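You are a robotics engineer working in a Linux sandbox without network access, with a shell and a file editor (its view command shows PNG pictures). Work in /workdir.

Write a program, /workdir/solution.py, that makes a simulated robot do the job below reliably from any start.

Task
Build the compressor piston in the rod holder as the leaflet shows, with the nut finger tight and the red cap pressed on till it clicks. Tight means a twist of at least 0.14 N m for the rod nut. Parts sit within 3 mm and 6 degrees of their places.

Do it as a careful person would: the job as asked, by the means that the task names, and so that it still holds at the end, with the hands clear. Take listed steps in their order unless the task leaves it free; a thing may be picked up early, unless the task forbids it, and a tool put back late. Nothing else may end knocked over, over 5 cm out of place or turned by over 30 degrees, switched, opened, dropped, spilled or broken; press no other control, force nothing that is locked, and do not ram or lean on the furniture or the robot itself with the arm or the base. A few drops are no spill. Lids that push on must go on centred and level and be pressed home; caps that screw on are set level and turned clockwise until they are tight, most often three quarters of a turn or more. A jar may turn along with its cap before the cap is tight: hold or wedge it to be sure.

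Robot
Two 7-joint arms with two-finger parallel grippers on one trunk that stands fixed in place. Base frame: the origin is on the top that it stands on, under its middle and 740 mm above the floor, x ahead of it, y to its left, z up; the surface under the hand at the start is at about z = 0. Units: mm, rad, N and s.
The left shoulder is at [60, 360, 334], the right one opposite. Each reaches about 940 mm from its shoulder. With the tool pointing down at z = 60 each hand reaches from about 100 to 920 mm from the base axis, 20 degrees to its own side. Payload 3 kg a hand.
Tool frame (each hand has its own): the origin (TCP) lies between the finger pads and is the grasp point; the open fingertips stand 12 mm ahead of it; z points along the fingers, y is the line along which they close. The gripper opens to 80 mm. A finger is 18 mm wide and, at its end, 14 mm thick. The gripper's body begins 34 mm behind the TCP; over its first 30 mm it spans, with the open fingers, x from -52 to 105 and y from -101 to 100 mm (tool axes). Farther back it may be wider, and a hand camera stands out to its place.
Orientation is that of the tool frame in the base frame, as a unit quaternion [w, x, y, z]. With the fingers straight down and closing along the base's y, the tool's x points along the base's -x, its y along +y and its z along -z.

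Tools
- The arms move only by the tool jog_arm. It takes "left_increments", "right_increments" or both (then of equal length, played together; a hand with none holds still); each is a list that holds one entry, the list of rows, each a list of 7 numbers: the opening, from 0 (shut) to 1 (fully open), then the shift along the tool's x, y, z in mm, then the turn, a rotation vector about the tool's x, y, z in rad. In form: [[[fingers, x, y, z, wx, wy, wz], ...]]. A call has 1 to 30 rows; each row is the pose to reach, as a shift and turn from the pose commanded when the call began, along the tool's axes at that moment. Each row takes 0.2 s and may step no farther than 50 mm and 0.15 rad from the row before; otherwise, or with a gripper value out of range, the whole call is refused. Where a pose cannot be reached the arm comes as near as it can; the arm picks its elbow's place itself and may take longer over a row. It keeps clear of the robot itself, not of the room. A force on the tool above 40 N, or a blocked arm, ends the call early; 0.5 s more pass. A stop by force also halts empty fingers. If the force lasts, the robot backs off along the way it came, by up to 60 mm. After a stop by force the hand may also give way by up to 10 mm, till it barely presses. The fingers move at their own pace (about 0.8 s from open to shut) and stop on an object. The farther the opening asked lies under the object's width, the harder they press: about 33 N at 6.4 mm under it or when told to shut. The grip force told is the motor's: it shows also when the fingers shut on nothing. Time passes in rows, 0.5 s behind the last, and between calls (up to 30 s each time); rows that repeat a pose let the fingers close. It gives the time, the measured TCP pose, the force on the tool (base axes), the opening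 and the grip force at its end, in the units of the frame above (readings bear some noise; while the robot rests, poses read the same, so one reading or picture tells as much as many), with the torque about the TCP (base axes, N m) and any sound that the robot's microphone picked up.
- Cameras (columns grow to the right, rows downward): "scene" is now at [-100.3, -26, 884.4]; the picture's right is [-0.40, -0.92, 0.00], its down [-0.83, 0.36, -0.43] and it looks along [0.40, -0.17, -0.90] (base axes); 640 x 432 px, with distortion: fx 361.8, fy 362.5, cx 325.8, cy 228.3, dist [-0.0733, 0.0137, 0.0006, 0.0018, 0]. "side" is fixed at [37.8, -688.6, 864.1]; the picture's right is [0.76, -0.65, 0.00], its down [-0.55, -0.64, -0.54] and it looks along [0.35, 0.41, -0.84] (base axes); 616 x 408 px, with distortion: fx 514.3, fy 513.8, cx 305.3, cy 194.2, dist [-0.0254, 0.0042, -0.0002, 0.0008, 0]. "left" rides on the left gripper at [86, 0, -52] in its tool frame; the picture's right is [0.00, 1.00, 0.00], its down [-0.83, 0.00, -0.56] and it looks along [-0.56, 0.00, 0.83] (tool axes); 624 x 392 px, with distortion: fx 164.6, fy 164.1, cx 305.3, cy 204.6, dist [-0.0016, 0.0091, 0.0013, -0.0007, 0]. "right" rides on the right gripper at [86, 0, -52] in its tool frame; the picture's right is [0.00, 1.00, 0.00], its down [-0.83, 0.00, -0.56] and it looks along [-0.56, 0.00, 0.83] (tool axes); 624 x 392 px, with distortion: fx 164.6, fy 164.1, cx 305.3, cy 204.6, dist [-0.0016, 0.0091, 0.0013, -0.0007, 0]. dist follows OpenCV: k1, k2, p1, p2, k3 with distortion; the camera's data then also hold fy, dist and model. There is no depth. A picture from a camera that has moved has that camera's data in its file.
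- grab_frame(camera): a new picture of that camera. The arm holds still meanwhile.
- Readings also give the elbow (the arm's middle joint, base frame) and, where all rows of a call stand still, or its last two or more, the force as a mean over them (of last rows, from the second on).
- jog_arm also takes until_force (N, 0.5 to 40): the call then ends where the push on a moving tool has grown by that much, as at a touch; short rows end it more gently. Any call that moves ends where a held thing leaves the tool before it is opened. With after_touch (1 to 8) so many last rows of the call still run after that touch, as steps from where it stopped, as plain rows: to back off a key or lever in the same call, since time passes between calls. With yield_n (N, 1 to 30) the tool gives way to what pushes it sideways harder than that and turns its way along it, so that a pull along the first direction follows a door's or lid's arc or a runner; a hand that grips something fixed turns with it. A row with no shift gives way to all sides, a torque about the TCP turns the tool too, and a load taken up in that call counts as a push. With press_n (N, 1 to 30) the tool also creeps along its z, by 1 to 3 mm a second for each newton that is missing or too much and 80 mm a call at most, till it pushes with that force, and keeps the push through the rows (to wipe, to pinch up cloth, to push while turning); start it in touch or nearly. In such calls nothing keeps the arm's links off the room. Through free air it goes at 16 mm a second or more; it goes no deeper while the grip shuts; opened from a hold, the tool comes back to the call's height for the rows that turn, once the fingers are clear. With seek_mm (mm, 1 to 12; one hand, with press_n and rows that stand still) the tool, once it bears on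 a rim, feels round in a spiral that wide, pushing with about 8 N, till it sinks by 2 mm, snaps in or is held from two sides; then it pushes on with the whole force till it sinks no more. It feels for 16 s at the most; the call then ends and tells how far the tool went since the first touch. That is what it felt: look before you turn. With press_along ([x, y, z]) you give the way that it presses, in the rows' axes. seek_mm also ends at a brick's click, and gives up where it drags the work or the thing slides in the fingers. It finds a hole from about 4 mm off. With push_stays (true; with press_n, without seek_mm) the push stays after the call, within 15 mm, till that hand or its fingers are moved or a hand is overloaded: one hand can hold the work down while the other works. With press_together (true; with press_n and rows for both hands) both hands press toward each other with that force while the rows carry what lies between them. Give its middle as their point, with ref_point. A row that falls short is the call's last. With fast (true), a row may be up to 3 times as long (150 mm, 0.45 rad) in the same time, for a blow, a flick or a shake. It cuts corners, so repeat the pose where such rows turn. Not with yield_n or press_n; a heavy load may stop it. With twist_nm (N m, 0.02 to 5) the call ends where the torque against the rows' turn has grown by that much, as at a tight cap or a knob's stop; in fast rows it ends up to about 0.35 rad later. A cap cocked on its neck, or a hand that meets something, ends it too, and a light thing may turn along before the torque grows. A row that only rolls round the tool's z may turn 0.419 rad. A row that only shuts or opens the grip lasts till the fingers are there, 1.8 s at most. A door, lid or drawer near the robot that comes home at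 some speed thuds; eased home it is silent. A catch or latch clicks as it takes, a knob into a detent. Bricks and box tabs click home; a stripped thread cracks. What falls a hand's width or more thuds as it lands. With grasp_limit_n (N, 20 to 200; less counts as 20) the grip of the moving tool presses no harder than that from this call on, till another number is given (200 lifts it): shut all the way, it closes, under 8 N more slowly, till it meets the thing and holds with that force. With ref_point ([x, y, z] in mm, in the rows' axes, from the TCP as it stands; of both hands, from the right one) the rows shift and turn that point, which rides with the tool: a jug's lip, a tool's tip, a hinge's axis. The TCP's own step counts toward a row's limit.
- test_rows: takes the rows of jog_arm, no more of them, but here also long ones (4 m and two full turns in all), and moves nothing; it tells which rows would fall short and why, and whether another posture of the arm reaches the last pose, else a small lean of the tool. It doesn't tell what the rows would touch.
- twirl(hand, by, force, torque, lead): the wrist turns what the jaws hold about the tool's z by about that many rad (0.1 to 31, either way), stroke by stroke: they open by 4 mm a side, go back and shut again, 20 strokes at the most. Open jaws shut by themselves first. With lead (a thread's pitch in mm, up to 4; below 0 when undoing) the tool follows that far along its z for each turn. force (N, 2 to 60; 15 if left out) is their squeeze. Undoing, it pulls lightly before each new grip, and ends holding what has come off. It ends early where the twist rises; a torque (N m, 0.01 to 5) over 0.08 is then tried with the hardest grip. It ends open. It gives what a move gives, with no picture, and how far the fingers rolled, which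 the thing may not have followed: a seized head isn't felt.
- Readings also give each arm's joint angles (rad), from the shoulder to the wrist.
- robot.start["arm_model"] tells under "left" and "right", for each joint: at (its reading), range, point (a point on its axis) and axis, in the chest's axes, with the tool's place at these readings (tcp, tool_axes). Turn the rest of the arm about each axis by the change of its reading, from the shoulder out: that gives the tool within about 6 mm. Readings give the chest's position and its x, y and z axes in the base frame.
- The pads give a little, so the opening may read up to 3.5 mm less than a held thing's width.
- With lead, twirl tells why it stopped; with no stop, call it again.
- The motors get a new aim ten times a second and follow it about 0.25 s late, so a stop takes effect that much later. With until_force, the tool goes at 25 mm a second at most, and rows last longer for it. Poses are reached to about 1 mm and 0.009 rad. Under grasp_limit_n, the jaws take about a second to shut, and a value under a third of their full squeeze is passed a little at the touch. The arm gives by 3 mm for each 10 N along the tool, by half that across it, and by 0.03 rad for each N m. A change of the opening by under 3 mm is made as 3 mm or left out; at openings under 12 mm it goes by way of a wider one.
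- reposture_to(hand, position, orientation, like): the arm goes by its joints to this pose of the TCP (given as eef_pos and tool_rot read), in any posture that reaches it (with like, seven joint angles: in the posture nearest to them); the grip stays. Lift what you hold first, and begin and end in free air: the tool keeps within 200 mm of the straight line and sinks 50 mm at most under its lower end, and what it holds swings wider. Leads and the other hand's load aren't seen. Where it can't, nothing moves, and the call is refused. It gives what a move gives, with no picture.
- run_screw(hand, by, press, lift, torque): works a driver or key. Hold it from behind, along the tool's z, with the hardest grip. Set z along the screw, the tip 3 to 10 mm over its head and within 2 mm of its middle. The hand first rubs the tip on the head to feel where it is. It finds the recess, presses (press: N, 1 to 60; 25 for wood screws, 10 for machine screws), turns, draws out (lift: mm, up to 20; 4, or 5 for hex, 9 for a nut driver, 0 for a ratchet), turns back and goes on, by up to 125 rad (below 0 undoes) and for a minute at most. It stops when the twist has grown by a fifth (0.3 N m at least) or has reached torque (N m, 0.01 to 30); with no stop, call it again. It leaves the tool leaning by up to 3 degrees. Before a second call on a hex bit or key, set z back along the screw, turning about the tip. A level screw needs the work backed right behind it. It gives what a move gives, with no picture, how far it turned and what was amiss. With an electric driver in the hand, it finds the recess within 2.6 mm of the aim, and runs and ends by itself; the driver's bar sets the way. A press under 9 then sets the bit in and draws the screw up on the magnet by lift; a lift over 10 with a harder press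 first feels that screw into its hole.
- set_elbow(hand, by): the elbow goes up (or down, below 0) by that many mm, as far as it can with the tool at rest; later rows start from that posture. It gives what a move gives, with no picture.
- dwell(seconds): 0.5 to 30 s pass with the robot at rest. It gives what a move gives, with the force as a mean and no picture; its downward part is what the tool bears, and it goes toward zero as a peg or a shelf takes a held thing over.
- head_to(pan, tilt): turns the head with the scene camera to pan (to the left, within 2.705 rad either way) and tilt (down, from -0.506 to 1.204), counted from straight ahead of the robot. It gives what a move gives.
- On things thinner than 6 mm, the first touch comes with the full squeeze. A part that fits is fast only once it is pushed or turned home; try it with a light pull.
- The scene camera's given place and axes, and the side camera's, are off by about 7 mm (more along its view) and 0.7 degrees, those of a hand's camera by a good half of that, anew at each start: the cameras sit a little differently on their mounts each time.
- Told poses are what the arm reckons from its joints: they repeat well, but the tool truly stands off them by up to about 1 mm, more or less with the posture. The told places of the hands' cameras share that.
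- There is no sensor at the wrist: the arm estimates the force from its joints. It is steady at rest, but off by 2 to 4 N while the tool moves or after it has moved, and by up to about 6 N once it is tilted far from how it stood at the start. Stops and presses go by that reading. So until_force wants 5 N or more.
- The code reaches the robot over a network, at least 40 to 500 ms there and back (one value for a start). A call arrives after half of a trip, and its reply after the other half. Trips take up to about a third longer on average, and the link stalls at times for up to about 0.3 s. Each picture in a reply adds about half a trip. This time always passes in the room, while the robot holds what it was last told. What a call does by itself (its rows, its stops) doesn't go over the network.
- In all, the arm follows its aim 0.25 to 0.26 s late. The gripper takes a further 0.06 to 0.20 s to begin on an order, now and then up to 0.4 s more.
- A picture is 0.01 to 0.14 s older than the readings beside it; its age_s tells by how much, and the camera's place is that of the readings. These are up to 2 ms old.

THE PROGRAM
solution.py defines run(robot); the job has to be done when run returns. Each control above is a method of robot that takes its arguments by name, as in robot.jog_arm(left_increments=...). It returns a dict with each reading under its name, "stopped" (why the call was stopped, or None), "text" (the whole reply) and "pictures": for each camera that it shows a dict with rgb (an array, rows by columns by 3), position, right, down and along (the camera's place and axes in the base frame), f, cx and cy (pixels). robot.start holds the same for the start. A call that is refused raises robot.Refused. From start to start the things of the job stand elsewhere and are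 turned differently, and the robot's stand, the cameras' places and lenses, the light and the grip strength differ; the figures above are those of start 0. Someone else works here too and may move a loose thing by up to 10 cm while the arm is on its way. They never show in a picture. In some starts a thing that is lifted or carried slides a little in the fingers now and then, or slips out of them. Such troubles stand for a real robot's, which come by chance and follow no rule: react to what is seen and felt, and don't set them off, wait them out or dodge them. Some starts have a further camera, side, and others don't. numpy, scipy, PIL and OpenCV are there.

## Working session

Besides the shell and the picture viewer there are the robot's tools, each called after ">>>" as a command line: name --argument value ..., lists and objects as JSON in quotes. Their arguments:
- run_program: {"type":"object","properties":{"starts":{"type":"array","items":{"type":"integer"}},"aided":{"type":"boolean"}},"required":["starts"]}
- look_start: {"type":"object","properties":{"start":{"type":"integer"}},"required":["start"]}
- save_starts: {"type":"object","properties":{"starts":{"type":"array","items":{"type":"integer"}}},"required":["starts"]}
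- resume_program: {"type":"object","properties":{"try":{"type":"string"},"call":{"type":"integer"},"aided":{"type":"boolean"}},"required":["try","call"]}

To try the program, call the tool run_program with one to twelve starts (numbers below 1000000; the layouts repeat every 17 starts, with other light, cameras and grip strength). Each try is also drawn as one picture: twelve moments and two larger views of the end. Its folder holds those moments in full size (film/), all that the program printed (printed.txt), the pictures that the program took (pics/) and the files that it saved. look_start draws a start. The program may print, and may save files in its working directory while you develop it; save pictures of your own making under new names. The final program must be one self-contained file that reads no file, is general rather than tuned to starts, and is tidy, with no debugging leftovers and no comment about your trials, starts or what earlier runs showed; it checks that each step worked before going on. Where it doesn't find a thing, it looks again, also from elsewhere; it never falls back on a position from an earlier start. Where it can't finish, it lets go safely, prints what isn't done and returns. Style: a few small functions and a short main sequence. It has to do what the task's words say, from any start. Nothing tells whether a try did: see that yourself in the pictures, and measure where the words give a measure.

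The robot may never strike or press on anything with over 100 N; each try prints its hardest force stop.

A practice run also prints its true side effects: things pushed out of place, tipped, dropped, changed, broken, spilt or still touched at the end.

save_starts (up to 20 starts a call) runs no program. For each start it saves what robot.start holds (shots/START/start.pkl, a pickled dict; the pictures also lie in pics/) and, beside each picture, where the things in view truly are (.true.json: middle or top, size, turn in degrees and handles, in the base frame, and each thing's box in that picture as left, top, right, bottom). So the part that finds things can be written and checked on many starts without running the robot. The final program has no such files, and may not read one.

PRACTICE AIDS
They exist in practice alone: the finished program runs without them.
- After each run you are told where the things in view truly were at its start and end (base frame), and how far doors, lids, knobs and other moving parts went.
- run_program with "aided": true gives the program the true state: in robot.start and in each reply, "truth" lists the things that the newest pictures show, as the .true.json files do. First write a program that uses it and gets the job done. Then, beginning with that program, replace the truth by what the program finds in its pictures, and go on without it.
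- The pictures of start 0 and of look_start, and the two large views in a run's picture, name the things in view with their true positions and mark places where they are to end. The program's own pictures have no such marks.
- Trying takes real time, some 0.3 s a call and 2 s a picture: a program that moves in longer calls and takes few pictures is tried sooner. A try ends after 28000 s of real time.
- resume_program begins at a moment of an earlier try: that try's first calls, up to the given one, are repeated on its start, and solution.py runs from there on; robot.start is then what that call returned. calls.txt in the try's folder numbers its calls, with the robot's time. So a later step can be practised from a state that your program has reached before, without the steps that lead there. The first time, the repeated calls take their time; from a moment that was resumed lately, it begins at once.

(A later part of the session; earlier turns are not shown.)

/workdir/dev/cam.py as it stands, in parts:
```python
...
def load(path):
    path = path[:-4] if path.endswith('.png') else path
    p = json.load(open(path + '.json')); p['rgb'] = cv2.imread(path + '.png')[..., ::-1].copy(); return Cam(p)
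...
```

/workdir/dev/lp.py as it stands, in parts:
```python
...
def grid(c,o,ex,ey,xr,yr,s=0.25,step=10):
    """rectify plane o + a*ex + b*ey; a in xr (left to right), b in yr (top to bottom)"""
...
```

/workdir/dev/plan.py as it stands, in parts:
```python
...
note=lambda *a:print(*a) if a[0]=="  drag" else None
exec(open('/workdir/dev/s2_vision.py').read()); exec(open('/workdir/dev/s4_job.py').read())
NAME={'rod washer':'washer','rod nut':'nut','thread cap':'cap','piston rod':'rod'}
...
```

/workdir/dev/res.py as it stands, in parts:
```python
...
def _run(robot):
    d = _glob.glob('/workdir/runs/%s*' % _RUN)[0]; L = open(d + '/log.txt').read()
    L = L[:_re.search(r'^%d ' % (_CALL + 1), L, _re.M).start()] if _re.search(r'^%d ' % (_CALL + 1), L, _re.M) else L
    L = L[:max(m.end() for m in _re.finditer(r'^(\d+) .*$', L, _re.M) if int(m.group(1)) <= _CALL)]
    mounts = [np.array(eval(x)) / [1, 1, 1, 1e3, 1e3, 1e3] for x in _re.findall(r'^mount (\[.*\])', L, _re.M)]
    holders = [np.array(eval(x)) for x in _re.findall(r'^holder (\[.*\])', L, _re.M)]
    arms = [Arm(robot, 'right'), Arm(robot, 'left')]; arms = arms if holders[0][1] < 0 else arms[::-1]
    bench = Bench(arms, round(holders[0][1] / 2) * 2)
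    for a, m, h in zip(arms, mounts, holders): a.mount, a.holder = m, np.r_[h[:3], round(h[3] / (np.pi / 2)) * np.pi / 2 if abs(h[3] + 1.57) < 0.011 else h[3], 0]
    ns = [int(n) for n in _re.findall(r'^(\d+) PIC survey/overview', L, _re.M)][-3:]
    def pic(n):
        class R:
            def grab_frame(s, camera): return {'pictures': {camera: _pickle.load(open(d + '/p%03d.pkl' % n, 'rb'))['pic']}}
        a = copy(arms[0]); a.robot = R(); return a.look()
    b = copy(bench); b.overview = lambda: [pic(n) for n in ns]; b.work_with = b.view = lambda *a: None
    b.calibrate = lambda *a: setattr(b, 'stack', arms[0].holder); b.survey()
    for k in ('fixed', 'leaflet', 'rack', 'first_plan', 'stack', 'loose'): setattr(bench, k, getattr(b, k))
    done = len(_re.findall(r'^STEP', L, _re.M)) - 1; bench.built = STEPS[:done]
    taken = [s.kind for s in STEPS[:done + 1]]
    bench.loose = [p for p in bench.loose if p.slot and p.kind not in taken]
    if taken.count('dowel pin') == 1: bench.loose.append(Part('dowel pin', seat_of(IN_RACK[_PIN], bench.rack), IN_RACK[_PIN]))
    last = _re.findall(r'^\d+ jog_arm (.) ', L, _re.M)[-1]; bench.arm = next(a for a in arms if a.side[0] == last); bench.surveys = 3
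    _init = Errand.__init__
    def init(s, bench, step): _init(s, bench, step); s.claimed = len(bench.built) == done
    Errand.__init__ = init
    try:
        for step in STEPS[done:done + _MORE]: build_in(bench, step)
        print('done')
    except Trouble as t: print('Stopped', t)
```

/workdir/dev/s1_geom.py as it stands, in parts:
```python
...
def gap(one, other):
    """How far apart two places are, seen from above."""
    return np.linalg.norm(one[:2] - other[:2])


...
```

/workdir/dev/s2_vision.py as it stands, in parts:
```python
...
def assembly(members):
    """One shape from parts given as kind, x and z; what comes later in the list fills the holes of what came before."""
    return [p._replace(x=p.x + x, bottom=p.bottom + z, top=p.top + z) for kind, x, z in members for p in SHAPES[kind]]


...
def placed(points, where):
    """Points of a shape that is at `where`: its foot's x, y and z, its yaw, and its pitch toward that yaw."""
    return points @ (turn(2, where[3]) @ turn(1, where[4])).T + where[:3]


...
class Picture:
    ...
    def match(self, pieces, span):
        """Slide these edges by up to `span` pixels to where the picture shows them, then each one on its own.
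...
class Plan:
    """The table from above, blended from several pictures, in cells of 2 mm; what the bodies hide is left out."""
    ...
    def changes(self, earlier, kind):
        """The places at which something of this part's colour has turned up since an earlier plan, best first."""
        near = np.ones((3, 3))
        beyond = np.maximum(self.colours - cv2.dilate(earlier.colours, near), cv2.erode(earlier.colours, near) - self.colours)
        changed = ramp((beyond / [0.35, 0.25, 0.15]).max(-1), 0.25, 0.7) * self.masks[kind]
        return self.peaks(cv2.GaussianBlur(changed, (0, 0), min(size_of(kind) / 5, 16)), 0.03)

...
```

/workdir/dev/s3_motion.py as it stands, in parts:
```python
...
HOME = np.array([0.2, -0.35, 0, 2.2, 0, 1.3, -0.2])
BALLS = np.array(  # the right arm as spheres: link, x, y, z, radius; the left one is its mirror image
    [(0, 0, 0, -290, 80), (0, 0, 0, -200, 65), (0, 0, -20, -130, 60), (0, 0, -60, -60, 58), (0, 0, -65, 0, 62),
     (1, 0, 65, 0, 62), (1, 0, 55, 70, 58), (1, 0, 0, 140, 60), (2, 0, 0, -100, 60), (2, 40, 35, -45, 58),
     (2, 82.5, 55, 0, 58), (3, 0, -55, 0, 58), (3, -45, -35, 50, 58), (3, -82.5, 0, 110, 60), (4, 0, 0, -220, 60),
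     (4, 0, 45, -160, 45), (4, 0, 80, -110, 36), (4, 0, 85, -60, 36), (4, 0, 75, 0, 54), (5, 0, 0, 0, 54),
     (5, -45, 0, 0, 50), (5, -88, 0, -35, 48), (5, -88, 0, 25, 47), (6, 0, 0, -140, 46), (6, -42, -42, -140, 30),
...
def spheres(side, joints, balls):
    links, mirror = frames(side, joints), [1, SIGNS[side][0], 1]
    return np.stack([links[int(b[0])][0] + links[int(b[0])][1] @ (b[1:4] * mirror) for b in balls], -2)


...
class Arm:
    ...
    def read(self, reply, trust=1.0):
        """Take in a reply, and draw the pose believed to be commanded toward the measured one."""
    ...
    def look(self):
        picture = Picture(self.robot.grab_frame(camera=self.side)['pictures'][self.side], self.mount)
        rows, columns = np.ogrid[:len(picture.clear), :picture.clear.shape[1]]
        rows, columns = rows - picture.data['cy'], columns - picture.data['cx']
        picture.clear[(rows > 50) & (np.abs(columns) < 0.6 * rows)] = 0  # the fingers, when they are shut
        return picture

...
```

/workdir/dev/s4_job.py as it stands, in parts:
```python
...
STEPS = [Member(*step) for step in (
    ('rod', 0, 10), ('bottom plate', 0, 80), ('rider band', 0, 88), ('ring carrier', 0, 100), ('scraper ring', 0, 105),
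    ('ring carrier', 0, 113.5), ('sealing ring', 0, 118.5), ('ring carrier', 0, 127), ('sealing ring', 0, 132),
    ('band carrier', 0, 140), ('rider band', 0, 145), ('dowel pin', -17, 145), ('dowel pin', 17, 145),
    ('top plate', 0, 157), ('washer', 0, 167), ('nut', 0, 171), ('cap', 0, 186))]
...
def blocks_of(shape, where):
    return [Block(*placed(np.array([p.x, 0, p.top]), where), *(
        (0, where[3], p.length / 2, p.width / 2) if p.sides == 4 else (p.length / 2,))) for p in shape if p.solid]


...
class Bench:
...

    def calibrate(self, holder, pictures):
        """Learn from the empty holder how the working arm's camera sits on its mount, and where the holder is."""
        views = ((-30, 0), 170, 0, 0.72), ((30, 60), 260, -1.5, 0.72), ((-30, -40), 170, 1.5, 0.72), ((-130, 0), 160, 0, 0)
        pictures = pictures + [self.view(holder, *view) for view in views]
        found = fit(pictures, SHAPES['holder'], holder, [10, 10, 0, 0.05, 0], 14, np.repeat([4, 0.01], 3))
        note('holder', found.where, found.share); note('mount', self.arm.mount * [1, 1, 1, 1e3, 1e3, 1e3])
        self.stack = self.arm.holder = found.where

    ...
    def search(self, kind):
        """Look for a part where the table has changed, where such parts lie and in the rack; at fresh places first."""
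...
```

```bash
cd /workdir; grep -B9 -A3 "^TROUBLE the hand met" runs/039_start126/log.txt | cut -c1-420; echo; grep -B9 -A3 "^TROUBLE the hand met" runs/039_start121/log.txt | cut -c1-420; grep -h "STOP" runs/039*/log.txt | cut -c1-330
```

```text
137 test_rows {} left hand would fall short: row 9 (row 9: the arm would meet the robot's body; short by 31.0 mm and 0.0 rad; no clear posture reaches the last pose from here; it does with the tool turned by [-0.14, 0.14, 0.175] rad about the base axes)
138 jog_arm l build_in/deliver/pick/reach_for/approach/go_home t 246.9 p [360.4, 219.6, 399.3] w 66.0 F [-1.3, 1.0, 0.7] q [0.4, -0.23, -0.02, 2.13, 0.08, 1.95, 0.12]   
139 reposture_to l build_in/deliver/pick/reach_for/approach/go_home t 248.6 p [497.9, 271.2, 424.8] w 66.0 F [-2.4, -0.5, 1.1] q [0.21, -0.35, -0.01, 2.2, 0.0, 1.31, -0.2] {'like': [0.2, -0.35, 0.0, 2.2, 0.0, 1.3, -0.2]}  
141 jog_arm l build_in/deliver/pick/reach_for/approach/go t 252.9 p [173.0, 268.9, 61.7] w 66.0 F [-1.3, 0.0, 0.6] q [0.41, 0.02, 0.3, 3.01, -0.08, 0.83, 0.01]   
142 PIC build_in/deliver/pick/spot/look
  spot ring carrier [168.28, 270.08, 0.0, 0.52, 0.0] 0.61 1.72
  grasp left Hold(leans=(0.72, 0.82, 0.9), point=(-8, 0, 11), height=8, opening=66, width=40.8) [-0.79, 0.72, 0.72]
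143 jog_arm l build_in/deliver/pick/go t 254.2 p [171.1, 269.4, 62.4] w 66.0 F [-0.4, -0.4, -0.5] q [0.42, 0.02, 0.3, 3.01, -0.07, 0.83, 0.01]   
144 jog_arm l build_in/deliver/pick/touch_down t 255.4 p [170.2, 269.5, 52.1] w 66.0 F [-1.7, -2.3, 1.5] q [0.41, 0.07, 0.29, 3.0, -0.1, 0.78, 0.02] {'until_force': 10} left hand out of reach, approached as far as the arm can: row 3 (row 3: the arm would meet the robot's body; short by 6.0 mm and 0.0 rad) 
TROUBLE the hand met something on its way down
145 jog_arm l build_in/recover/let_go/grip t 256.4 p [170.2, 269.5, 52.1] w 66.0 F [-1.7, -2.4, 1.6] q [0.41, 0.07, 0.3, 3.0, -0.1, 0.78, 0.02]   
146 jog_arm l build_in/recover/let_go/leave/go t 258.6 p [279.1, 179.8, 255.3] w 66.0 F [-3.0, -1.6, -0.7] q [0.42, -0.24, 0.3, 2.52, 0.0, 1.56, -0.1]   
148 jog_arm l build_in/deliver/pick/claim/search/overview/view/approach/go t 262.2 p [362.6, 487.2, 352.3] w 0.0 F [-0.9, -0.4, -0.2] q [-0.08, -0.49, -0.22, 2.46, -0.19, 1.52, -0.22]   

  pat -0.06 stopped in row 14 (left hand): the force on the tool changed by as much as was asked; the commanded pose now lies on the row's line, as far along as the tool got 
124 jog_arm l build_in/is_seated/leave/rise/go t 255.4 p [358.4, 219.7, 255.4] w 38.8 F [-0.6, 0.8, -1.4] q [0.48, -0.2, 0.19, 2.51, -0.38, 1.44, -0.48]   
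STEP rider band 0 88
126 jog_arm l build_in/deliver/pick/reach_for/approach/go t 260.3 p [206.9, -77.2, 60.3] w 71.7 F [-0.8, 0.5, -1.3] q [0.79, 0.63, 0.38, 1.99, 0.04, 1.24, 0.36]   
127 PIC build_in/deliver/pick/spot/look
  spot rider band [204.81, -75.76, 0.0, 0.0, 0.0] 0.73 1.22
  grasp left Hold(leans=(0.72, 0.82), point=(-8, 0, 11), height=4, opening=72, width=55) [-0.79, 0.72, 0.72]
128 jog_arm l build_in/deliver/pick/go t 262.1 p [206.2, -77.4, 59.4] w 71.7 F [-0.5, 0.1, -0.2] q [0.79, 0.63, 0.38, 1.99, 0.04, 1.24, 0.36]   
129 jog_arm l build_in/deliver/pick/touch_down t 264.6 p [206.5, -76.5, 26.3] w 72.1 F [0.3, 1.4, 0.5] q [0.8, 0.7, 0.36, 1.97, 0.02, 1.19, 0.37] {'until_force': 10}  
TROUBLE the hand met something on its way down
130 jog_arm l build_in/recover/let_go/grip t 265.8 p [206.3, -76.4, 26.5] w 71.7 F [-0.7, 0.8, -0.4] q [0.8, 0.7, 0.36, 1.98, 0.02, 1.18, 0.36]   
131 jog_arm l build_in/recover/let_go/leave/go t 268.0 p [206.1, -75.8, 255.0] w 71.7 F [0.4, 0.5, -0.7] q [0.72, 0.27, 0.45, 1.95, 0.16, 1.62, 0.37]   
133 jog_arm l build_in/deliver/pick/claim/search/overview/view/approach/go t 274.1 p [364.0, 498.2, 350.2] w 0.0 F [-0.1, 1.7, -0.4] q [-0.04, -0.48, -0.28, 2.45, -0.22, 1.51, -0.22]   
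479 twirl r build_in/deliver/tighten t 1146.7 p [359.1, -181.1, 188.0] w 29.6 F [0.6, -0.7, 0.9] q [0.36, -0.35, 0.2, 2.86, 0.14, 0.63, -0.6] {'by': 20.0, 'lead': 1.75, 'torque': 0.25} fingers rolled: 4.084 | strokes: 4 | stopped: the twist at the wrist rose to the torque asked for STOP the twist at the wrist rose to the torque 
450 twirl l build_in/deliver/tighten t 953.4 p [360.0, 219.9, 185.4] w 29.6 F [-1.9, 1.9, 0.9] q [0.58, -0.4, -0.18, 2.92, -0.1, 0.62, -0.43] {'by': 7.54, 'lead': 1.75, 'torque': 0.25} fingers rolled: 0.489 | strokes: 2 | stopped: the twist at the wrist rose to the torque asked for STOP the twist at the wrist rose to the torque 
482 twirl l build_in/deliver/tighten t 1143.5 p [358.5, 220.4, 187.0] w 29.6 F [-1.0, 1.3, -1.5] q [0.8, -0.45, -0.43, 2.93, -0.31, 0.63, -2.47] {'by': 20.0, 'lead': 1.75, 'torque': 0.25} fingers rolled: 18.012 | strokes: 8 | stopped: the twist at the wrist rose to the torque asked for STOP the twist at the wrist rose to the tor
330 jog_arm l build_in/deliver/place/approach/go t 611.2 p [455.9, 151.5, 252.3] w 0.0 F [-1.4, -1.3, 1.6] q [0.27, -0.2, 0.22, 2.51, 0.05, 0.82, -1.37]  heard: thud STOP stopped in row 6 (left hand): the held thing left the tool; the commanded pose is now the measured one
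415 jog_arm r build_in/deliver/move_aside/let_go/grip t 759.1 p [419.6, -99.6, 14.3] w 15.7 F [-1.3, 1.7, -1.1] q [1.02, 0.51, -0.48, 2.55, -0.85, -0.11, 1.48]   STOP stopped in row 2 (right hand): the force on the tool passed its limit at 40 N (the readings are from after the
451 jog_arm l build_in/deliver/pick/grip t 814.3 p [406.8, -99.8, 12.9] w 13.2 F [0.4, 0.0, 1.8] q [0.84, 0.65, 0.08, 2.07, -0.1, 0.42, 1.0]   STOP stopped in row 1 (left hand): the force on the tool passed its limit at 40 N (the readings are from after the 
689 twirl l build_in/deliver/tighten t 1328.7 p [360.0, 220.4, 186.8] w 29.7 F [1.2, -1.0, 0.2] q [0.93, -0.46, -0.58, 2.9, -0.39, 0.67, -2.41] {'by': 15.44, 'lead': 1.75, 'torque': 0.25} fingers rolled: 2.356 | strokes: 3 | stopped: the twist at the wrist rose to the torque asked for STOP the twist at the wrist rose to the torq
443 twirl l build_in/deliver/tighten t 967.0 p [359.5, 218.5, 184.5] w 29.7 F [-0.7, 0.2, 1.0] q [0.55, -0.4, -0.12, 2.93, -0.1, 0.6, -0.41] {'by': 4.31, 'lead': 1.75, 'torque': 0.25} fingers rolled: 0.471 | strokes: 2 | stopped: the twist at the wrist rose to the torque asked for STOP the twist at the wrist rose to the torque a
457 twirl r build_in/deliver/tighten t 1115.1 p [360.3, -179.9, 185.7] w 29.6 F [0.8, 1.2, -0.3] q [0.23, -0.35, 0.35, 2.86, 0.21, 0.62, 0.12] {'by': 12.93, 'lead': 1.75, 'torque': 0.25} fingers rolled: 4.555 | strokes: 4 | stopped: the twist at the wrist rose to the torque asked for STOP the twist at the wrist rose to the torqu
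437 twirl l build_in/deliver/tighten t 939.6 p [360.0, 220.1, 184.5] w 29.7 F [1.3, -1.9, 2.2] q [0.55, -0.4, -0.13, 2.93, -0.12, 0.61, -0.46] {'by': 5.39, 'lead': 1.75, 'torque': 0.25} fingers rolled: 0.471 | strokes: 2 | stopped: the twist at the wrist rose to the torque asked for STOP the twist at the wrist rose to the torque
433 jog_arm l build_in/deliver/place/approach/leave/go t 799.6 p [241.1, 546.9, 187.7] w 0.0 F [-2.0, 0.9, 1.3] q [-0.36, -0.17, -0.44, 2.65, -0.06, 1.36, 0.05]  heard: thud STOP stopped in row 5 (left hand): the held thing left the tool; the commanded pose is now the measured one
508 jog_arm l build_in/deliver/pick/reach_for/approach/go t 931.7 p [188.3, 251.3, 97.1] w 66.0 F [-0.4, 0.9, 0.2] q [0.5, 0.0, 0.57, 2.92, -0.44, 1.11, -0.12]   STOP stopped in row 19 (left hand): the arm was blocked (arm near the robot's body); the commanded pose is now the 
```

```bash
cd /workdir; cat > dev/t13.py <<'EOF'
from fake import *
import re,glob
rows=[]
for f in sorted(glob.glob('/workdir/runs/0[23]*/log.txt')):
    for l in open(f):
        m=re.match(r'(\d+) jog_arm (.) .* q (\[[^\]]*\])',l)
        if not m: continue
        side='left' if m.group(2)=='l' else 'right'; q=np.array(eval(m.group(3)))
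        rows.append((f[14:26],m.group(1),side,q,"robot's body" in l))
for side in ('left','right'):
    R=[r for r in rows if r[2]==side]; Q=np.array([r[3] for r in R]); c=spheres(side,Q,BALLS); rad=BALLS[:,4]
    S=np.stack([np.linalg.norm(c[:,18:]-c[:,k:k+1],axis=-1)-rad[18:]-rad[k] for k in range(8)],1)
    ob=spheres('left' if side=='right' else 'right',HOME,BALLS)[:3]
    O=np.stack([np.linalg.norm(c[:,8:]-ob[k],axis=-1)-rad[8:]-rad[k] for k in range(3)],1).min((1,2))
    g=S.min((1,2))
    for i in np.argsort(g)[:12]: print(R[i][:2],side,int(g[i]),np.unravel_index(S[i].argmin(),S[i].shape),R[i][4])
    print('blocked:')
    for i,r in enumerate(R):
        if r[4]: k=np.unravel_index(S[i].argmin(),S[i].shape); print(r[:2],int(g[i]),int(k[0]),int(k[1])+18,int(O[i]),r[3])
    print('other base',np.sort(O)[:10].round())
EOF
dev/py dev/t13.py; grep -A14 "^TROUBLE the hand met" runs/039_start121/log.txt | grep -v "^[0-9]" | cut -c1-200;  dev/lg 039_start121 "TROUBLE" | head -12
```

```text
('035_start110', '117') left 15 (np.int64(5), np.int64(10)) False
('035_start110', '119') left 15 (np.int64(5), np.int64(10)) False
('021_start41/', '48') left 17 (np.int64(4), np.int64(10)) False
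('021_start41/', '46') left 21 (np.int64(2), np.int64(10)) False
('030_start93/', '238') left 22 (np.int64(1), np.int64(10)) False
('039_start120', '94') left 22 (np.int64(5), np.int64(0)) False
('025_start59/', '195') left 24 (np.int64(1), np.int64(10)) False
('025_start59/', '193') left 24 (np.int64(1), np.int64(10)) False
('030_start93/', '237') left 24 (np.int64(2), np.int64(10)) False
('025_start59/', '192') left 24 (np.int64(2), np.int64(10)) False
('025_start59/', '198') left 25 (np.int64(2), np.int64(10)) False
('030_start93/', '242') left 25 (np.int64(2), np.int64(10)) False
blocked:
('039_start126', '144') 35 1 28 431 [ 0.41  0.07  0.29  3.   -0.1   0.78  0.02]
('039_start126', '508') 67 1 47 342 [ 0.5   0.    0.57  2.92 -0.44  1.11 -0.12]
other base [64. 64. 66. 66. 70. 70. 70. 72. 72. 72.]
('024_start51/', '91') right 36 (np.int64(4), np.int64(0)) False
('027_start68/', '251') right 40 (np.int64(1), np.int64(10)) False
('024_start51/', '243') right 41 (np.int64(1), np.int64(10)) False
('024_start51/', '244') right 41 (np.int64(1), np.int64(10)) False
('039_start119', '260') right 41 (np.int64(1), np.int64(10)) False
('039_start119', '262') right 41 (np.int64(1), np.int64(10)) False
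('027_start68/', '253') right 41 (np.int64(1), np.int64(10)) False
('027_start68/', '254') right 41 (np.int64(1), np.int64(10)) False
('024_start51/', '245') right 42 (np.int64(1), np.int64(10)) False
('027_start68/', '255') right 42 (np.int64(1), np.int64(10)) False
('024_start51/', '241') right 43 (np.int64(1), np.int64(10)) False
('039_start119', '263') right 43 (np.int64(1), np.int64(10)) False
blocked:
other base [70. 70. 70. 70. 70. 71. 71. 75. 75. 77.]
TROUBLE the hand met something on its way down
  loose dowel pin [541.05, 407.36, 10.0, -1.15, 0.0]
  loose dowel pin [553.28, 379.96, 10.0, -1.15, 0.0]
  loose washer [566.33, 350.75, 18.0, -1.15, 0.0]
  loose rider band [240.0, -18.0, 0.0, 0.0, 0.0]
  loose rider band [354.0, -126.0, 0.0, 0.0, 0.0]
  loose scraper ring [326.0, -22.0, 0.0, 0.0, 0.0]
TROUBLE the hand met something on its way down
  search rider band [[238.0, -22.0], [240.0, -18.0], [354.0, -126.0]] 1
  inspect rider band [238.0, -22.0] [239.91, -18.51, 0.0, 0.91, 0.0] 0.71 154.98
  spot rider band [240.33, -17.92, 0.0, 0.91, 0.0] 0.73 0.72
  grasp left Hold(leans=(0.72, 0.82), point=(-8, 0, 11), height=4, opening=72, width=55) [-0.79, 0.72, 0.72]
  spot rider band [240.11, -18.07, 0.0, 0.91, 0.0] 0.64 0.27
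  width 55.1
  held [0.97, -1.18, -0.9, 0.0, 0.0] 0.64
  lower [0.0, 0.0, 0.0, 0.0, 0.0] [0.42, -0.76, 0.26] F
  pat -0.36 F
STEP ring carrier 0 100
  spot ring carrier [239.75, 227.5, 0.0, 0.35, 0.0] 0.64 1.52
```

```bash
cd /workdir; cat dev/t8.py; cat dev/t9.py | head -40
```

```text
"""inspections in the logs, anew"""
from lib import *
import sys, os
NAME={'washer':'rod washer','nut':'rod nut','cap':'thread cap','rod':'piston rod'}
def inspections(d):
    L=open(d+'/log.txt').read(); ms=[np.array(eval(x))/[1,1,1,1e3,1e3,1e3] for x in re.findall(r'^mount (\[.*\])',L,re.M)]
    near=re.search(r'^\d+ jog_arm (.) survey/overview/view',L,re.M).group(1); ns=[]; side=near
    for l in L.split('\n'):
        m=re.match(r'\d+ jog_arm (.) ',l)
        if m: side=m.group(1)
        m=re.match(r'(\d+) PIC .*inspect',l)
        if m: ns.append((int(m.group(1)),side))
        m=re.match(r'  inspect ([a-z ]+) (\[.*?\]) (\[.*?\]) ([\d.-]+)',l)
        if m:
            yield m.group(1),np.array(eval(m.group(2))),np.array(eval(m.group(3))),float(m.group(4)),[P(d+'/p%03d.pkl'%n,ms[s!=near].copy()) for n,s in ns if s==ns[-1][1]],[n for n,s in ns]
            ns=[]
if __name__=='__main__':
    want=sys.argv[1]
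    for d in [x for a in sys.argv[2:] for x in sorted(glob.glob('runs/'+a+'*'))]:
        seen=[]
        for kind,place,where,share,pics,ns in inspections(d):
            if want not in (kind,'all') or any(gap(place,s)<6 and k==kind for k,s in seen): continue
            seen.append((kind,place))
            if share<float(os.environ.get("MIN",0)): continue
            T=[t for p in pics for t in p.info['truth'] or [] if t['name']==NAME.get(kind,kind)]
            f=locate_stray(pics,kind,place); mid=placed(np.array([0,0,height_of(kind)/2]),f.where)
            t=min(T,key=lambda t:np.linalg.norm(mid-t['centre'])) if T else None
            print(d[5:],kind,ns[:1],place,'was %.2f'%share,'now %.2f'%f.share,f.where,'err',mid-t['centre'] if t else None, t and t['tilt'],flush=True)
from t8 import *
PL=['bottom plate','ring carrier','band carrier','top plate']
for d in sorted(glob.glob('runs/03[16]*')):
    seen=[]
    for kind,place,where,share,pics,ns in inspections(d):
        if kind not in PL or share<0.2 or sum(gap(place,s)<6 for s in seen)>1: continue
        seen.append(place)
        T=[t for p in pics for t in p.info['truth'] or []]
        t=min(T,key=lambda t:gap(place,np.array(t['centre'])))
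        fs=[locate_stray(pics,k,place) for k in PL]
        print(d[5:],ns[0],t['name'],t['tilt'],round(gap(place,np.array(t['centre']))),'|',' '.join('%.2f/%.0f/%.1f'%(f.share,f.score,f.where[4]) for f in fs),flush=True)
```

```bash
cd /workdir; cat > dev/t14.py <<'EOF'
"""change scores in the logged searches"""
from lib import *
import sys
note=lambda *a:None
exec(open('/workdir/dev/s4_job.py').read())
NAME={'washer':'rod washer','nut':'rod nut','cap':'thread cap','rod':'piston rod'}
def pic(d,n,m):
    D=pickle.load(open(d+'/p%03d.pkl'%n,'rb'))
    class R:
        def grab_frame(s,camera): return {'pictures':{camera:D['pic']}}
    a=Arm.__new__(Arm); a.robot=R(); a.side='x'; a.mount=m; p=a.look(); p.info=D; return p
for d in [x for a in sys.argv[1:] for x in sorted(glob.glob('runs/'+a+'*'))]:
    L=open(d+'/log.txt').read()
    if '\n  search' not in L: continue
    m=np.array(eval(re.search(r'^mount (\[.*\])',L,re.M).group(1)))/[1,1,1,1e3,1e3,1e3]
    holder=np.array(eval(re.search(r'^holder (\[.*\])',L,re.M).group(1))); leaflet=np.array(eval('['+re.search(r'^fixtures .*\[(.*)\]$',L,re.M).group(1)+']'))
    hull=placed(np.array([(x, y, z) for x in (-228, 228) for y, z in ((-12, 0), (85, 280), (205, 0))]), leaflet)
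    ns=[int(n) for n in re.findall(r'^(\d+) PIC survey/overview',L,re.M)][-3:]; mid=round(holder[1]/2)*2
    P0=[pic(d,n,m) for n in ns]; first=Plan(P0,mid,[hull]); T0=[t for p in P0 for t in p.info['truth'] or []]
    ns=[]; built=-1; count={}
    for l in L.split('\n'):
        if l.startswith('STEP'): built+=1
        mm=re.match(r'(\d+) PIC .*search/overview',l)
        if mm: ns.append(int(mm.group(1)))
        mm=re.match(r'  search ([a-z ]+) ',l)
        if mm:
            kind=mm.group(1); count[built]=count.get(built,0)+1
            if count[built]>2: continue
            B=STEPS[:built]; pics=[pic(d,n,m) for n in ns[-3:]]
            plan=Plan(pics,mid,[hull,*map(corners_of,blocks_of(assembly(B[:11]+B[13:]),holder))])
            sc={}
            pk=plan.peaks
            def peaks(score,least): sc['s']=score; return pk(score,least)
            plan.peaks=peaks
            ch=[c for c in plan.changes(first,kind) if c[0]>100]
            T=[t for p in pics for t in p.info['truth'] or [] if t['name']==NAME.get(kind,kind)]
            out=[]
            for c in ch[:6]:
                i,j=c[0]//2,(c[1]-plan.grid[0,0,1])//2; t=min(T,key=lambda t:gap(c,np.array(t['centre']))) if T else None
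                near=t and gap(c,np.array(t['centre']))<(90 if kind=='rod' else 25) and t['centre'][2]<60
                moved=near and not any(gap(np.array(t['centre']),np.array(u['centre']))<3 for u in T0)
                out.append('%s%.2f(%d,%d)'%('**' if moved else '=' if near else '',sc['s'][int(i),int(j)],*c))
            print(d[5:],kind,' '.join(out),flush=True)
EOF
time dev/py dev/t14.py 036 037 039
```

```text
036_start111 bottom plate **0.55(318,80) 0.19(182,216) 0.14(204,398) 0.08(538,474)
036_start111 bottom plate **0.57(340,82) 0.16(532,478) 0.11(678,256)
036_start112 rod **0.13(386,346) 0.04(522,352)
036_start112 rod **0.17(444,-122) 0.09(508,348) 0.05(234,332)
036_start112 bottom plate **0.42(346,376) 0.09(222,314) 0.07(524,352) 0.06(554,496) 0.05(422,462) 0.03(552,286)
036_start112 rider band **0.36(236,38)
036_start112 rider band **0.26(380,-102)
036_start112 sealing ring **0.26(186,264) 0.11(372,254) 0.04(554,494)
036_start112 dowel pin 0.57(522,354) **0.51(400,244) 0.25(496,274) 0.25(502,304) 0.23(632,154) 0.16(282,504)
036_start112 dowel pin **0.54(400,244) 0.26(526,356) 0.09(494,274) 0.07(502,306) 0.06(486,248) 0.04(360,178)
036_start113 dowel pin 0.63(554,320) **0.42(530,252) 0.17(568,234) 0.08(378,164) 0.05(396,198) 0.04(396,240)
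036_start113 dowel pin 0.82(546,326) **0.34(530,252) 0.33(554,264) 0.31(678,242) 0.20(396,240) 0.16(296,496)
036_start114 bottom plate **0.58(240,-70) 0.20(430,442) 0.07(176,246) 0.05(192,412) 0.04(204,526) 0.03(320,498)
036_start114 dowel pin 0.62(430,442) **0.38(388,284) 0.19(448,366) 0.18(456,336) 0.16(678,264) 0.09(322,470)
036_start114 dowel pin 0.68(430,440) **0.29(392,286) 0.16(446,366) 0.04(360,180)
036_start114 dowel pin 0.66(430,442) **0.31(390,286) 0.16(328,500) 0.12(298,490) 0.11(458,346) 0.05(362,166)
036_start114 dowel pin 0.61(430,442) 0.33(436,402) **0.27(418,548) 0.23(446,368) 0.20(678,266) 0.18(458,334)
036_start114 washer 0.62(430,440) 0.26(436,400) 0.13(446,368)
036_start114 nut **0.69(412,226) 0.17(424,440) 0.05(458,338)
036_start114 nut **0.70(412,226) 0.20(418,448) 0.05(458,338)
037_start111 band carrier **0.42(364,300) 0.09(538,470)
037_start111 dowel pin 0.52(534,474) 0.49(678,256) 0.28(392,248) 0.16(362,276) **0.16(368,338) 0.14(504,400)
037_start111 dowel pin 0.44(534,470) **0.21(368,338) 0.17(512,430) 0.13(504,398) 0.09(390,248) 0.07(360,262)
037_start111 dowel pin 0.25(534,464) **0.17(358,344) 0.11(512,428) 0.09(504,398) 0.05(360,170) 0.05(342,444)
037_start111 nut **0.38(442,162) 0.08(530,484) 0.05(496,370)
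037_start111 nut **0.34(442,162) 0.06(532,478) 0.06(494,368)
037_start112 ring carrier 0.06(524,350) 0.05(422,462) 0.05(552,502)
037_start112 ring carrier 0.22(518,350) 0.06(628,160) 0.05(280,516) 0.05(634,364)
037_start112 rider band **0.16(236,-110)
037_start112 dowel pin **0.41(494,292) 0.21(530,352) 0.16(554,514) 0.09(554,268) 0.08(554,302) 0.04(330,252)
037_start112 dowel pin 0.57(524,348) **0.36(494,292) 0.18(634,160) 0.18(634,374) 0.16(286,504) 0.14(392,240)
037_start113 rider band **0.07(226,-94) =0.03(338,-110)
037_start113 dowel pin 0.81(544,326) 0.41(678,240) 0.24(394,240) **0.12(466,256) 0.10(298,500)
037_start113 dowel pin 0.70(550,324) 0.09(394,250) 0.07(392,198) 0.06(362,264)
037_start113 dowel pin 0.64(552,320) 0.21(566,232) 0.04(362,170)
037_start113 washer 0.76(546,326) 0.35(678,240) 0.24(396,244)
037_start113 nut **0.69(326,156) 0.06(564,230) 0.04(550,322)
037_start113 cap 0.57(342,154)
037_start113 cap 0.64(282,-112)
037_start114 bottom plate 0.19(430,442) 0.08(176,248) 0.06(190,414) =0.04(276,250) 0.03(322,500)
037_start114 sealing ring **0.32(174,198) 0.12(382,250)
037_start114 sealing ring **0.34(326,128) 0.09(382,246)
037_start114 cap 
039_start121 rider band **0.27(238,-22)
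039_start122 dowel pin 0.70(600,348) **0.33(478,202) 0.23(448,514) 0.20(480,514) 0.19(552,268) 0.03(618,148)
039_start122 dowel pin 0.63(600,350) **0.28(478,202) 0.19(394,240) 0.14(378,278) 0.12(550,268) 0.09(678,248)
039_start122 dowel pin 0.65(600,350) 0.24(550,268) **0.24(420,-100) 0.23(394,242) 0.14(564,296) 0.11(678,246)
039_start122 dowel pin 0.61(602,352) **0.25(418,-98) 0.16(550,268) 0.15(562,296) 0.09(394,242) 0.06(390,150)
039_start126 ring carrier 0.27(546,492) 0.25(550,272) 0.13(416,470) =0.12(186,366) 0.09(548,116)
039_start126 ring carrier 0.28(628,356) 0.25(626,154) 0.23(504,352) 0.04(390,218)
039_start126 ring carrier 0.12(510,350)
039_start126 ring carrier 0.28(628,352) 0.25(628,154) 0.24(504,352)
039_start126 ring carrier 0.12(512,350)
real	0m12.654s
user	0m11.192s
sys	0m0.872s
```

```bash
cd /workdir; for r in $(ls -d runs/*_start{24,41,58,75,92,109,126} 2>/dev/null); do echo $r; grep -A7 "spot ring carrier \[1[67][0-9]\.[0-9]*, 2[67]" $r/log.txt | grep -E "grasp|jog_arm" | head -3 | cut -c1-200; done; sed -n '/^STEP ring carrier 0 100/,+6p' runs/039_start126/log.txt | cut -c1-250; grep -h "test_rows" runs/0[23]*/log.txt | grep -c "robot's body"; grep -l "robot's body" runs/0[23]*/log.txt
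```

```text
runs/019_start24
runs/021_start41
runs/025_start58
95 jog_arm l pick/go t 157.7 p [171.1, 270.0, 64.1] w 65.8 F [-2.5, 0.8, -1.0] q [0.62, 0.08, 0.1, 2.95, -0.07, 0.93, 0.0]  
96 jog_arm l pick/go t 160.3 p [171.4, 270.2, 20.8] w 65.8 F [-0.2, -1.4, 0.0] q [0.62, 0.29, 0.08, 2.9, -0.12, 0.78, 0.04] {'until_force': 10} 
98 jog_arm l pick/go t 161.9 p [171.4, 270.3, 20.9] w 65.8 F [-0.2, -1.4, 0.1] q [0.62, 0.29, 0.08, 2.9, -0.12, 0.78, 0.04]  
runs/029_start75
128 jog_arm l pick/go t 244.9 p [172.0, 269.6, 64.3] w 65.9 F [-2.5, -0.3, 1.1] q [-0.15, 0.1, 0.62, 2.96, 0.14, 0.92, 0.09]  
129 jog_arm l pick/go t 247.5 p [171.3, 269.4, 21.6] w 65.9 F [-1.1, -1.1, 0.4] q [-0.15, 0.34, 0.52, 2.91, -0.08, 0.75, 0.23] {'until_force': 10} 
131 jog_arm l pick/go t 249.2 p [172.2, 269.1, 21.5] w 65.9 F [-1.5, -0.3, 0.1] q [-0.15, 0.34, 0.52, 2.91, -0.08, 0.76, 0.24]  
runs/030_start92
146 jog_arm l build_in/deliver/pick/go t 291.7 p [171.2, 269.1, 63.9] w 65.9 F [1.0, -1.0, -1.0] q [0.46, 0.09, 0.26, 2.94, -0.09, 0.94, 0.02]  
147 jog_arm l build_in/deliver/pick/go t 294.4 p [171.5, 268.7, 21.6] w 65.9 F [1.1, -1.1, 0.2] q [0.47, 0.3, 0.21, 2.89, -0.19, 0.79, 0.09] {'until_force': 10} 
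149 jog_arm l build_in/deliver/pick/go t 296.2 p [171.5, 268.8, 21.7] w 65.9 F [1.0, -1.2, 0.3] q [0.47, 0.3, 0.21, 2.89, -0.19, 0.79, 0.09]  
runs/035_start109
runs/039_start126
  grasp left Hold(leans=(0.72, 0.82, 0.9), point=(-8, 0, 11), height=8, opening=66, width=40.8) [-0.79, 0.72, 0.72]
143 jog_arm l build_in/deliver/pick/go t 254.2 p [171.1, 269.4, 62.4] w 66.0 F [-0.4, -0.4, -0.5] q [0.42, 0.02, 0.3, 3.01, -0.07, 0.83, 0.01]   
144 jog_arm l build_in/deliver/pick/touch_down t 255.4 p [170.2, 269.5, 52.1] w 66.0 F [-1.7, -2.3, 1.5] q [0.41, 0.07, 0.29, 3.0, -0.1, 0.78, 0.02] {'until_force': 10} left hand out of reach, approac
STEP ring carrier 0 100
137 test_rows {} left hand would fall short: row 9 (row 9: the arm would meet the robot's body; short by 31.0 mm and 0.0 rad; no clear posture reaches the last pose from here; it does with the tool turned by [-0.14, 0.14, 0.175] rad about the base ax
138 jog_arm l build_in/deliver/pick/reach_for/approach/go_home t 246.9 p [360.4, 219.6, 399.3] w 66.0 F [-1.3, 1.0, 0.7] q [0.4, -0.23, -0.02, 2.13, 0.08, 1.95, 0.12]   
139 reposture_to l build_in/deliver/pick/reach_for/approach/go_home t 248.6 p [497.9, 271.2, 424.8] w 66.0 F [-2.4, -0.5, 1.1] q [0.21, -0.35, -0.01, 2.2, 0.0, 1.31, -0.2] {'like': [0.2, -0.35, 0.0, 2.2, 0.0, 1.3, -0.2]}  
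141 jog_arm l build_in/deliver/pick/reach_for/approach/go t 252.9 p [173.0, 268.9, 61.7] w 66.0 F [-1.3, 0.0, 0.6] q [0.41, 0.02, 0.3, 3.01, -0.08, 0.83, 0.01]   
142 PIC build_in/deliver/pick/spot/look
  spot ring carrier [168.28, 270.08, 0.0, 0.52, 0.0] 0.61 1.72
83
runs/024_start51/log.txt
runs/025_start56/log.txt
runs/025_start58/log.txt
runs/026_start56/log.txt
runs/027_start61/log.txt
runs/028_start61/log.txt
runs/028_start69/log.txt
runs/028_start73/log.txt
runs/029_start75/log.txt
runs/030_start101/log.txt
runs/030_start90/log.txt
runs/030_start92/log.txt
runs/030_start93/log.txt
runs/030_start99/log.txt
runs/031_start103/log.txt
runs/032_start102/log.txt
runs/032_start104/log.txt
runs/032_start105/log.txt
runs/035_start109/log.txt
runs/035_start110/log.txt
runs/036_start112/log.txt
runs/036_start113/log.txt
runs/036_start114/log.txt
runs/037_start112/log.txt
runs/037_start113/log.txt
runs/037_start114/log.txt
runs/039_start119/log.txt
runs/039_start122/log.txt
runs/039_start123/log.txt
runs/039_start124/log.txt
runs/039_start126/log.txt
```

```bash
cd /workdir; for s in 120 125 123 124; do echo == $s; grep "^holder" runs/039_start$s/log.txt; dev/lg 039_start$s "STEP band carrier" | sed '/STEP washer/,$d' | grep -v "grasp\|width" | cut -c1-110; done
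```

```text
== 120
holder [360.34, 220.39, 0.0, -1.57, 0.0] 0.45
holder [359.41, 220.81, 0.0, -1.57, 0.0] 0.44
STEP band carrier 0 140
  spot band carrier [384.06, 335.03, 0.0, 1.43, 0.0] 0.46 2.3
  spot band carrier [384.01, 335.36, 0.0, 1.43, 0.0] 0.55 0.33
  held [0.53, 0.3, -1.32, 0.01, 0.0] 0.51
  lower [0.0, 0.0, 0.0, 0.0, 0.0] [0.12, -0.13, -0.34] F
  pat 1.04 F
STEP rider band 0 145
  spot rider band [141.95, -71.21, 0.0, 0.0, 0.0] 0.76 0.79
  spot rider band [141.78, -71.2, 0.0, 0.0, 0.0] 0.7 0.17
  held [-0.08, 1.18, -0.91, 0.0, 0.0] 0.65
  lower [0.0, 0.0, 0.0, 0.0, 0.0] [0.9, -0.31, 0.56] F
  pat 0.74 F
STEP dowel pin -17 145
  spot dowel pin [518.65, 334.28, 10.0, -1.07, 0.0] 0.6 0.22
  spot dowel pin [518.75, 334.16, 10.0, -1.07, 0.0] 0.5 0.15
  goal [-0.0, -0.37, 0.0, 0.01, 0.0] 0.57
  lower [0.0, 0.0, 0.0, 0.0, 0.0] [1.47, -0.71, 0.4] F
  pat 1.4 F
STEP dowel pin 17 145
  spot dowel pin [504.64, 360.58, 10.0, -1.07, 0.0] 0.6 0.19
  spot dowel pin [504.66, 360.61, 10.0, -1.07, 0.0] 0.5 0.04
  goal [-0.01, 0.54, 0.0, -0.05, 0.0] 0.66
  lower [0.0, 0.0, 0.0, 0.0, 0.0] [0.32, 0.64, 12.5] F
  lower [1.8, 0.0, 0.0, 0.0, 0.0] [0.22, -0.96, 12.5] F
  lower [0.9, 1.56, 0.0, 0.0, 0.0] [0.32, -0.12, 12.6] F
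  lower [-0.9, 1.56, 0.0, 0.0, 0.0] [-0.18, 0.28, 12.8] F
  lower [-1.8, 0.0, 0.0, 0.0, 0.0] [0.42, -0.56, 12.7] F
  lower [-0.9, -1.56, 0.0, 0.0, 0.0] [0.02, 0.2, 0.5] F
  pat 1.3 F
STEP top plate 0 157
  spot top plate [306.93, 512.0, 0.0, 1.48, 0.0] 0.51 0.93
  spot top plate [306.74, 512.08, 0.0, 1.47, 0.0] 0.5 0.21
  held [0.35, 0.61, -1.98, 0.02, 0.0] 0.58
  lower [0.0, 0.0, 0.0, 0.0, 0.0] [0.99, 0.36, -0.04] F
  align 0.05
  pat 0.84 F
== 125
holder [359.41, 221.14, 0.0, -1.56, 0.0] 0.45
holder [359.75, 220.11, 0.0, -1.57, 0.0] 0.45
STEP band carrier 0 140
  spot band carrier [313.22, 410.58, 0.0, 1.64, 0.0] 0.57 0.97
  spot band carrier [313.53, 410.73, 0.0, 1.65, 0.0] 0.6 0.34
  held [0.41, 1.06, -1.94, 0.03, 0.0] 0.56
  lower [0.0, 0.0, 0.0, 0.0, 0.0] [0.61, -0.09, 0.26] F
  pat 0.54 F
STEP rider band 0 145
  spot rider band [160.34, -47.22, 0.0, 0.0, 0.0] 0.74 0.85
  spot rider band [160.47, -47.56, 0.0, 0.0, 0.0] 0.67 0.36
  held [0.38, 0.12, -0.27, 0.0, 0.0] 0.58
  lower [0.0, 0.0, 0.0, 0.0, 0.0] [0.79, -0.4, -0.24] F
  pat 0.24 F
STEP dowel pin -17 145
  spot dowel pin [430.35, 403.11, 10.0, -1.8, 0.0] 0.51 0.6
  spot dowel pin [430.61, 403.46, 10.0, -1.8, 0.0] 0.46 0.45
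  goal [-0.08, -0.66, 0.0, -0.02, 0.0] 0.53
  lower [0.0, 0.0, 0.0, 0.0, 0.0] [0.93, -0.16, -0.3] F
  pat 0.9 F
STEP dowel pin 17 145
  spot dowel pin [436.14, 431.86, 10.0, -1.81, 0.0] 0.55 0.55
  spot dowel pin [436.34, 431.91, 10.0, -1.81, 0.0] 0.48 0.21
  goal [0.01, 0.8, 0.0, -0.04, 0.0] 0.61
  lower [0.0, 0.0, 0.0, 0.0, 0.0] [1.27, -0.35, 0.2] F
  pat 0.8 F
STEP top plate 0 157
  spot top plate [324.97, 506.6, 0.0, 1.44, 0.0] 0.52 2.77
  spot top plate [325.17, 506.32, 0.0, 4.59, 0.0] 0.45 0.34
  held [0.71, 0.75, -2.24, 0.01, 0.0] 0.6
  lower [0.0, 0.0, 0.0, 0.0, 0.0] [-0.16, 0.1, 0.02] F
  align 0.04
  pat 0.64 F
== 123
holder [359.26, 219.55, 0.0, -1.57, 0.0] 0.47
holder [360.59, 219.7, 0.0, -1.58, 0.0] 0.46
STEP band carrier 0 140
  spot band carrier [399.28, 452.45, 0.0, 1.61, 0.0] 0.52 0.85
  spot band carrier [399.32, 452.47, 0.0, 4.7, 0.0] 0.46 0.05
  held [0.85, 0.06, -2.54, 0.04, 0.0] 0.48
  lower [0.0, 0.0, 0.0, 0.0, 0.0] [0.35, 0.12, 0.02] F
  pat 0.64 F
STEP rider band 0 145
  spot rider band [258.32, -97.55, 0.0, 0.0, 0.0] 0.7 0.55
  spot rider band [258.17, -97.53, 0.0, 0.0, 0.0] 0.64 0.15
  held [0.4, -0.51, -1.63, 0.0, 0.0] 0.6
  lower [0.0, 0.0, 0.0, 0.0, 0.0] [0.7, -0.52, 0.76] F
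  pat 0.14 F
STEP dowel pin -17 145
  spot dowel pin [487.28, 340.95, 10.0, -1.79, 0.0] 0.48 0.26
  spot dowel pin [487.11, 340.71, 10.0, -1.79, 0.0] 0.4 0.29
  goal [-0.0, 0.3, 0.0, -0.03, 0.0] 0.5
  lower [0.0, 0.0, 0.0, 0.0, 0.0] [0.37, -0.63, 0.0] F
  pat 0.8 F
STEP dowel pin 17 145
  spot dowel pin [492.41, 370.35, 10.0, -1.79, 0.0] 0.51 1.28
  spot dowel pin [492.64, 370.11, 10.0, -1.79, 0.0] 0.39 0.33
  goal [0.01, 0.36, 0.0, -0.02, 0.0] 0.65
  lower [0.0, 0.0, 0.0, 0.0, 0.0] [0.53, -0.5, 0.3] F
  pat 1.0 F
STEP top plate 0 157
  spot top plate [298.2, 500.01, 0.0, 1.0, 0.0] 0.46 0.2
  spot top plate [297.61, 500.48, 0.0, 1.0, 0.0] 0.38 0.75
  held [0.36, 0.35, -1.07, 0.06, 0.0] 0.51
  lower [0.0, 0.0, 0.0, 0.0, 0.0] [0.68, 0.28, -0.04] F
  align 0.01
  pat 0.54 F
== 124
holder [360.15, -179.21, 0.0, -1.57, 0.0] 0.45
holder [359.99, -178.85, 0.0, -1.57, 0.0] 0.52
STEP band carrier 0 140
  spot band carrier [323.06, 33.8, 0.0, 1.4, 0.0] 0.57 0.96
  spot band carrier [322.94, 34.19, 0.0, 4.55, 0.0] 0.55 0.41
  held [0.89, 0.84, -2.44, 0.0, 0.0] 0.44
  lower [0.0, 0.0, 0.0, 0.0, 0.0] [0.35, 0.95, -0.49] F
  pat 0.84 F
STEP rider band 0 145
  spot rider band [233.73, -509.15, 0.0, 0.0, 0.0] 0.66 1.18
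  spot rider band [233.68, -508.71, 0.0, 0.0, 0.0] 0.55 0.44
  held [1.63, 0.52, -0.74, 0.0, 0.0] 0.56
  lower [0.0, 0.0, 0.0, 0.0, 0.0] [0.59, 0.21, 0.36] F
  pat 0.84 F
STEP dowel pin -17 145
  spot dowel pin [507.89, -46.99, 10.0, -1.7, 0.0] 0.5 0.9
  spot dowel pin [507.58, -46.92, 10.0, -1.7, 0.0] 0.5 0.32
  goal [-0.02, 0.08, 0.0, 0.03, 0.0] 0.6
  lower [0.0, 0.0, 0.0, 0.0, 0.0] [0.1, 0.85, 11.9] F
  lower [1.8, 0.0, 0.0, 0.0, 0.0] [0.3, -0.55, -0.3] F
  pat 1.5 F
STEP dowel pin 17 145
  spot dowel pin [511.15, -16.79, 10.0, -1.71, 0.0] 0.51 0.67
  spot dowel pin [511.32, -16.59, 10.0, -1.71, 0.0] 0.48 0.26
  goal [-0.02, 0.81, 0.0, -0.01, 0.0] 0.64
  lower [0.0, 0.0, 0.0, 0.0, 0.0] [1.2, 0.56, -0.1] F
  pat 1.4 F
STEP top plate 0 157
  spot top plate [407.11, 136.87, 0.0, 1.16, 0.0] 0.45 1.41
  spot top plate [407.09, 136.51, 0.0, 1.15, 0.0] 0.42 0.36
  held [-0.73, 0.52, -2.94, 0.01, 0.0] 0.53
  lower [0.0, 0.0, 0.0, 0.0, 0.0] [-0.27, 0.25, -0.28] F
  align 0.01
  pat 0.74 F
```

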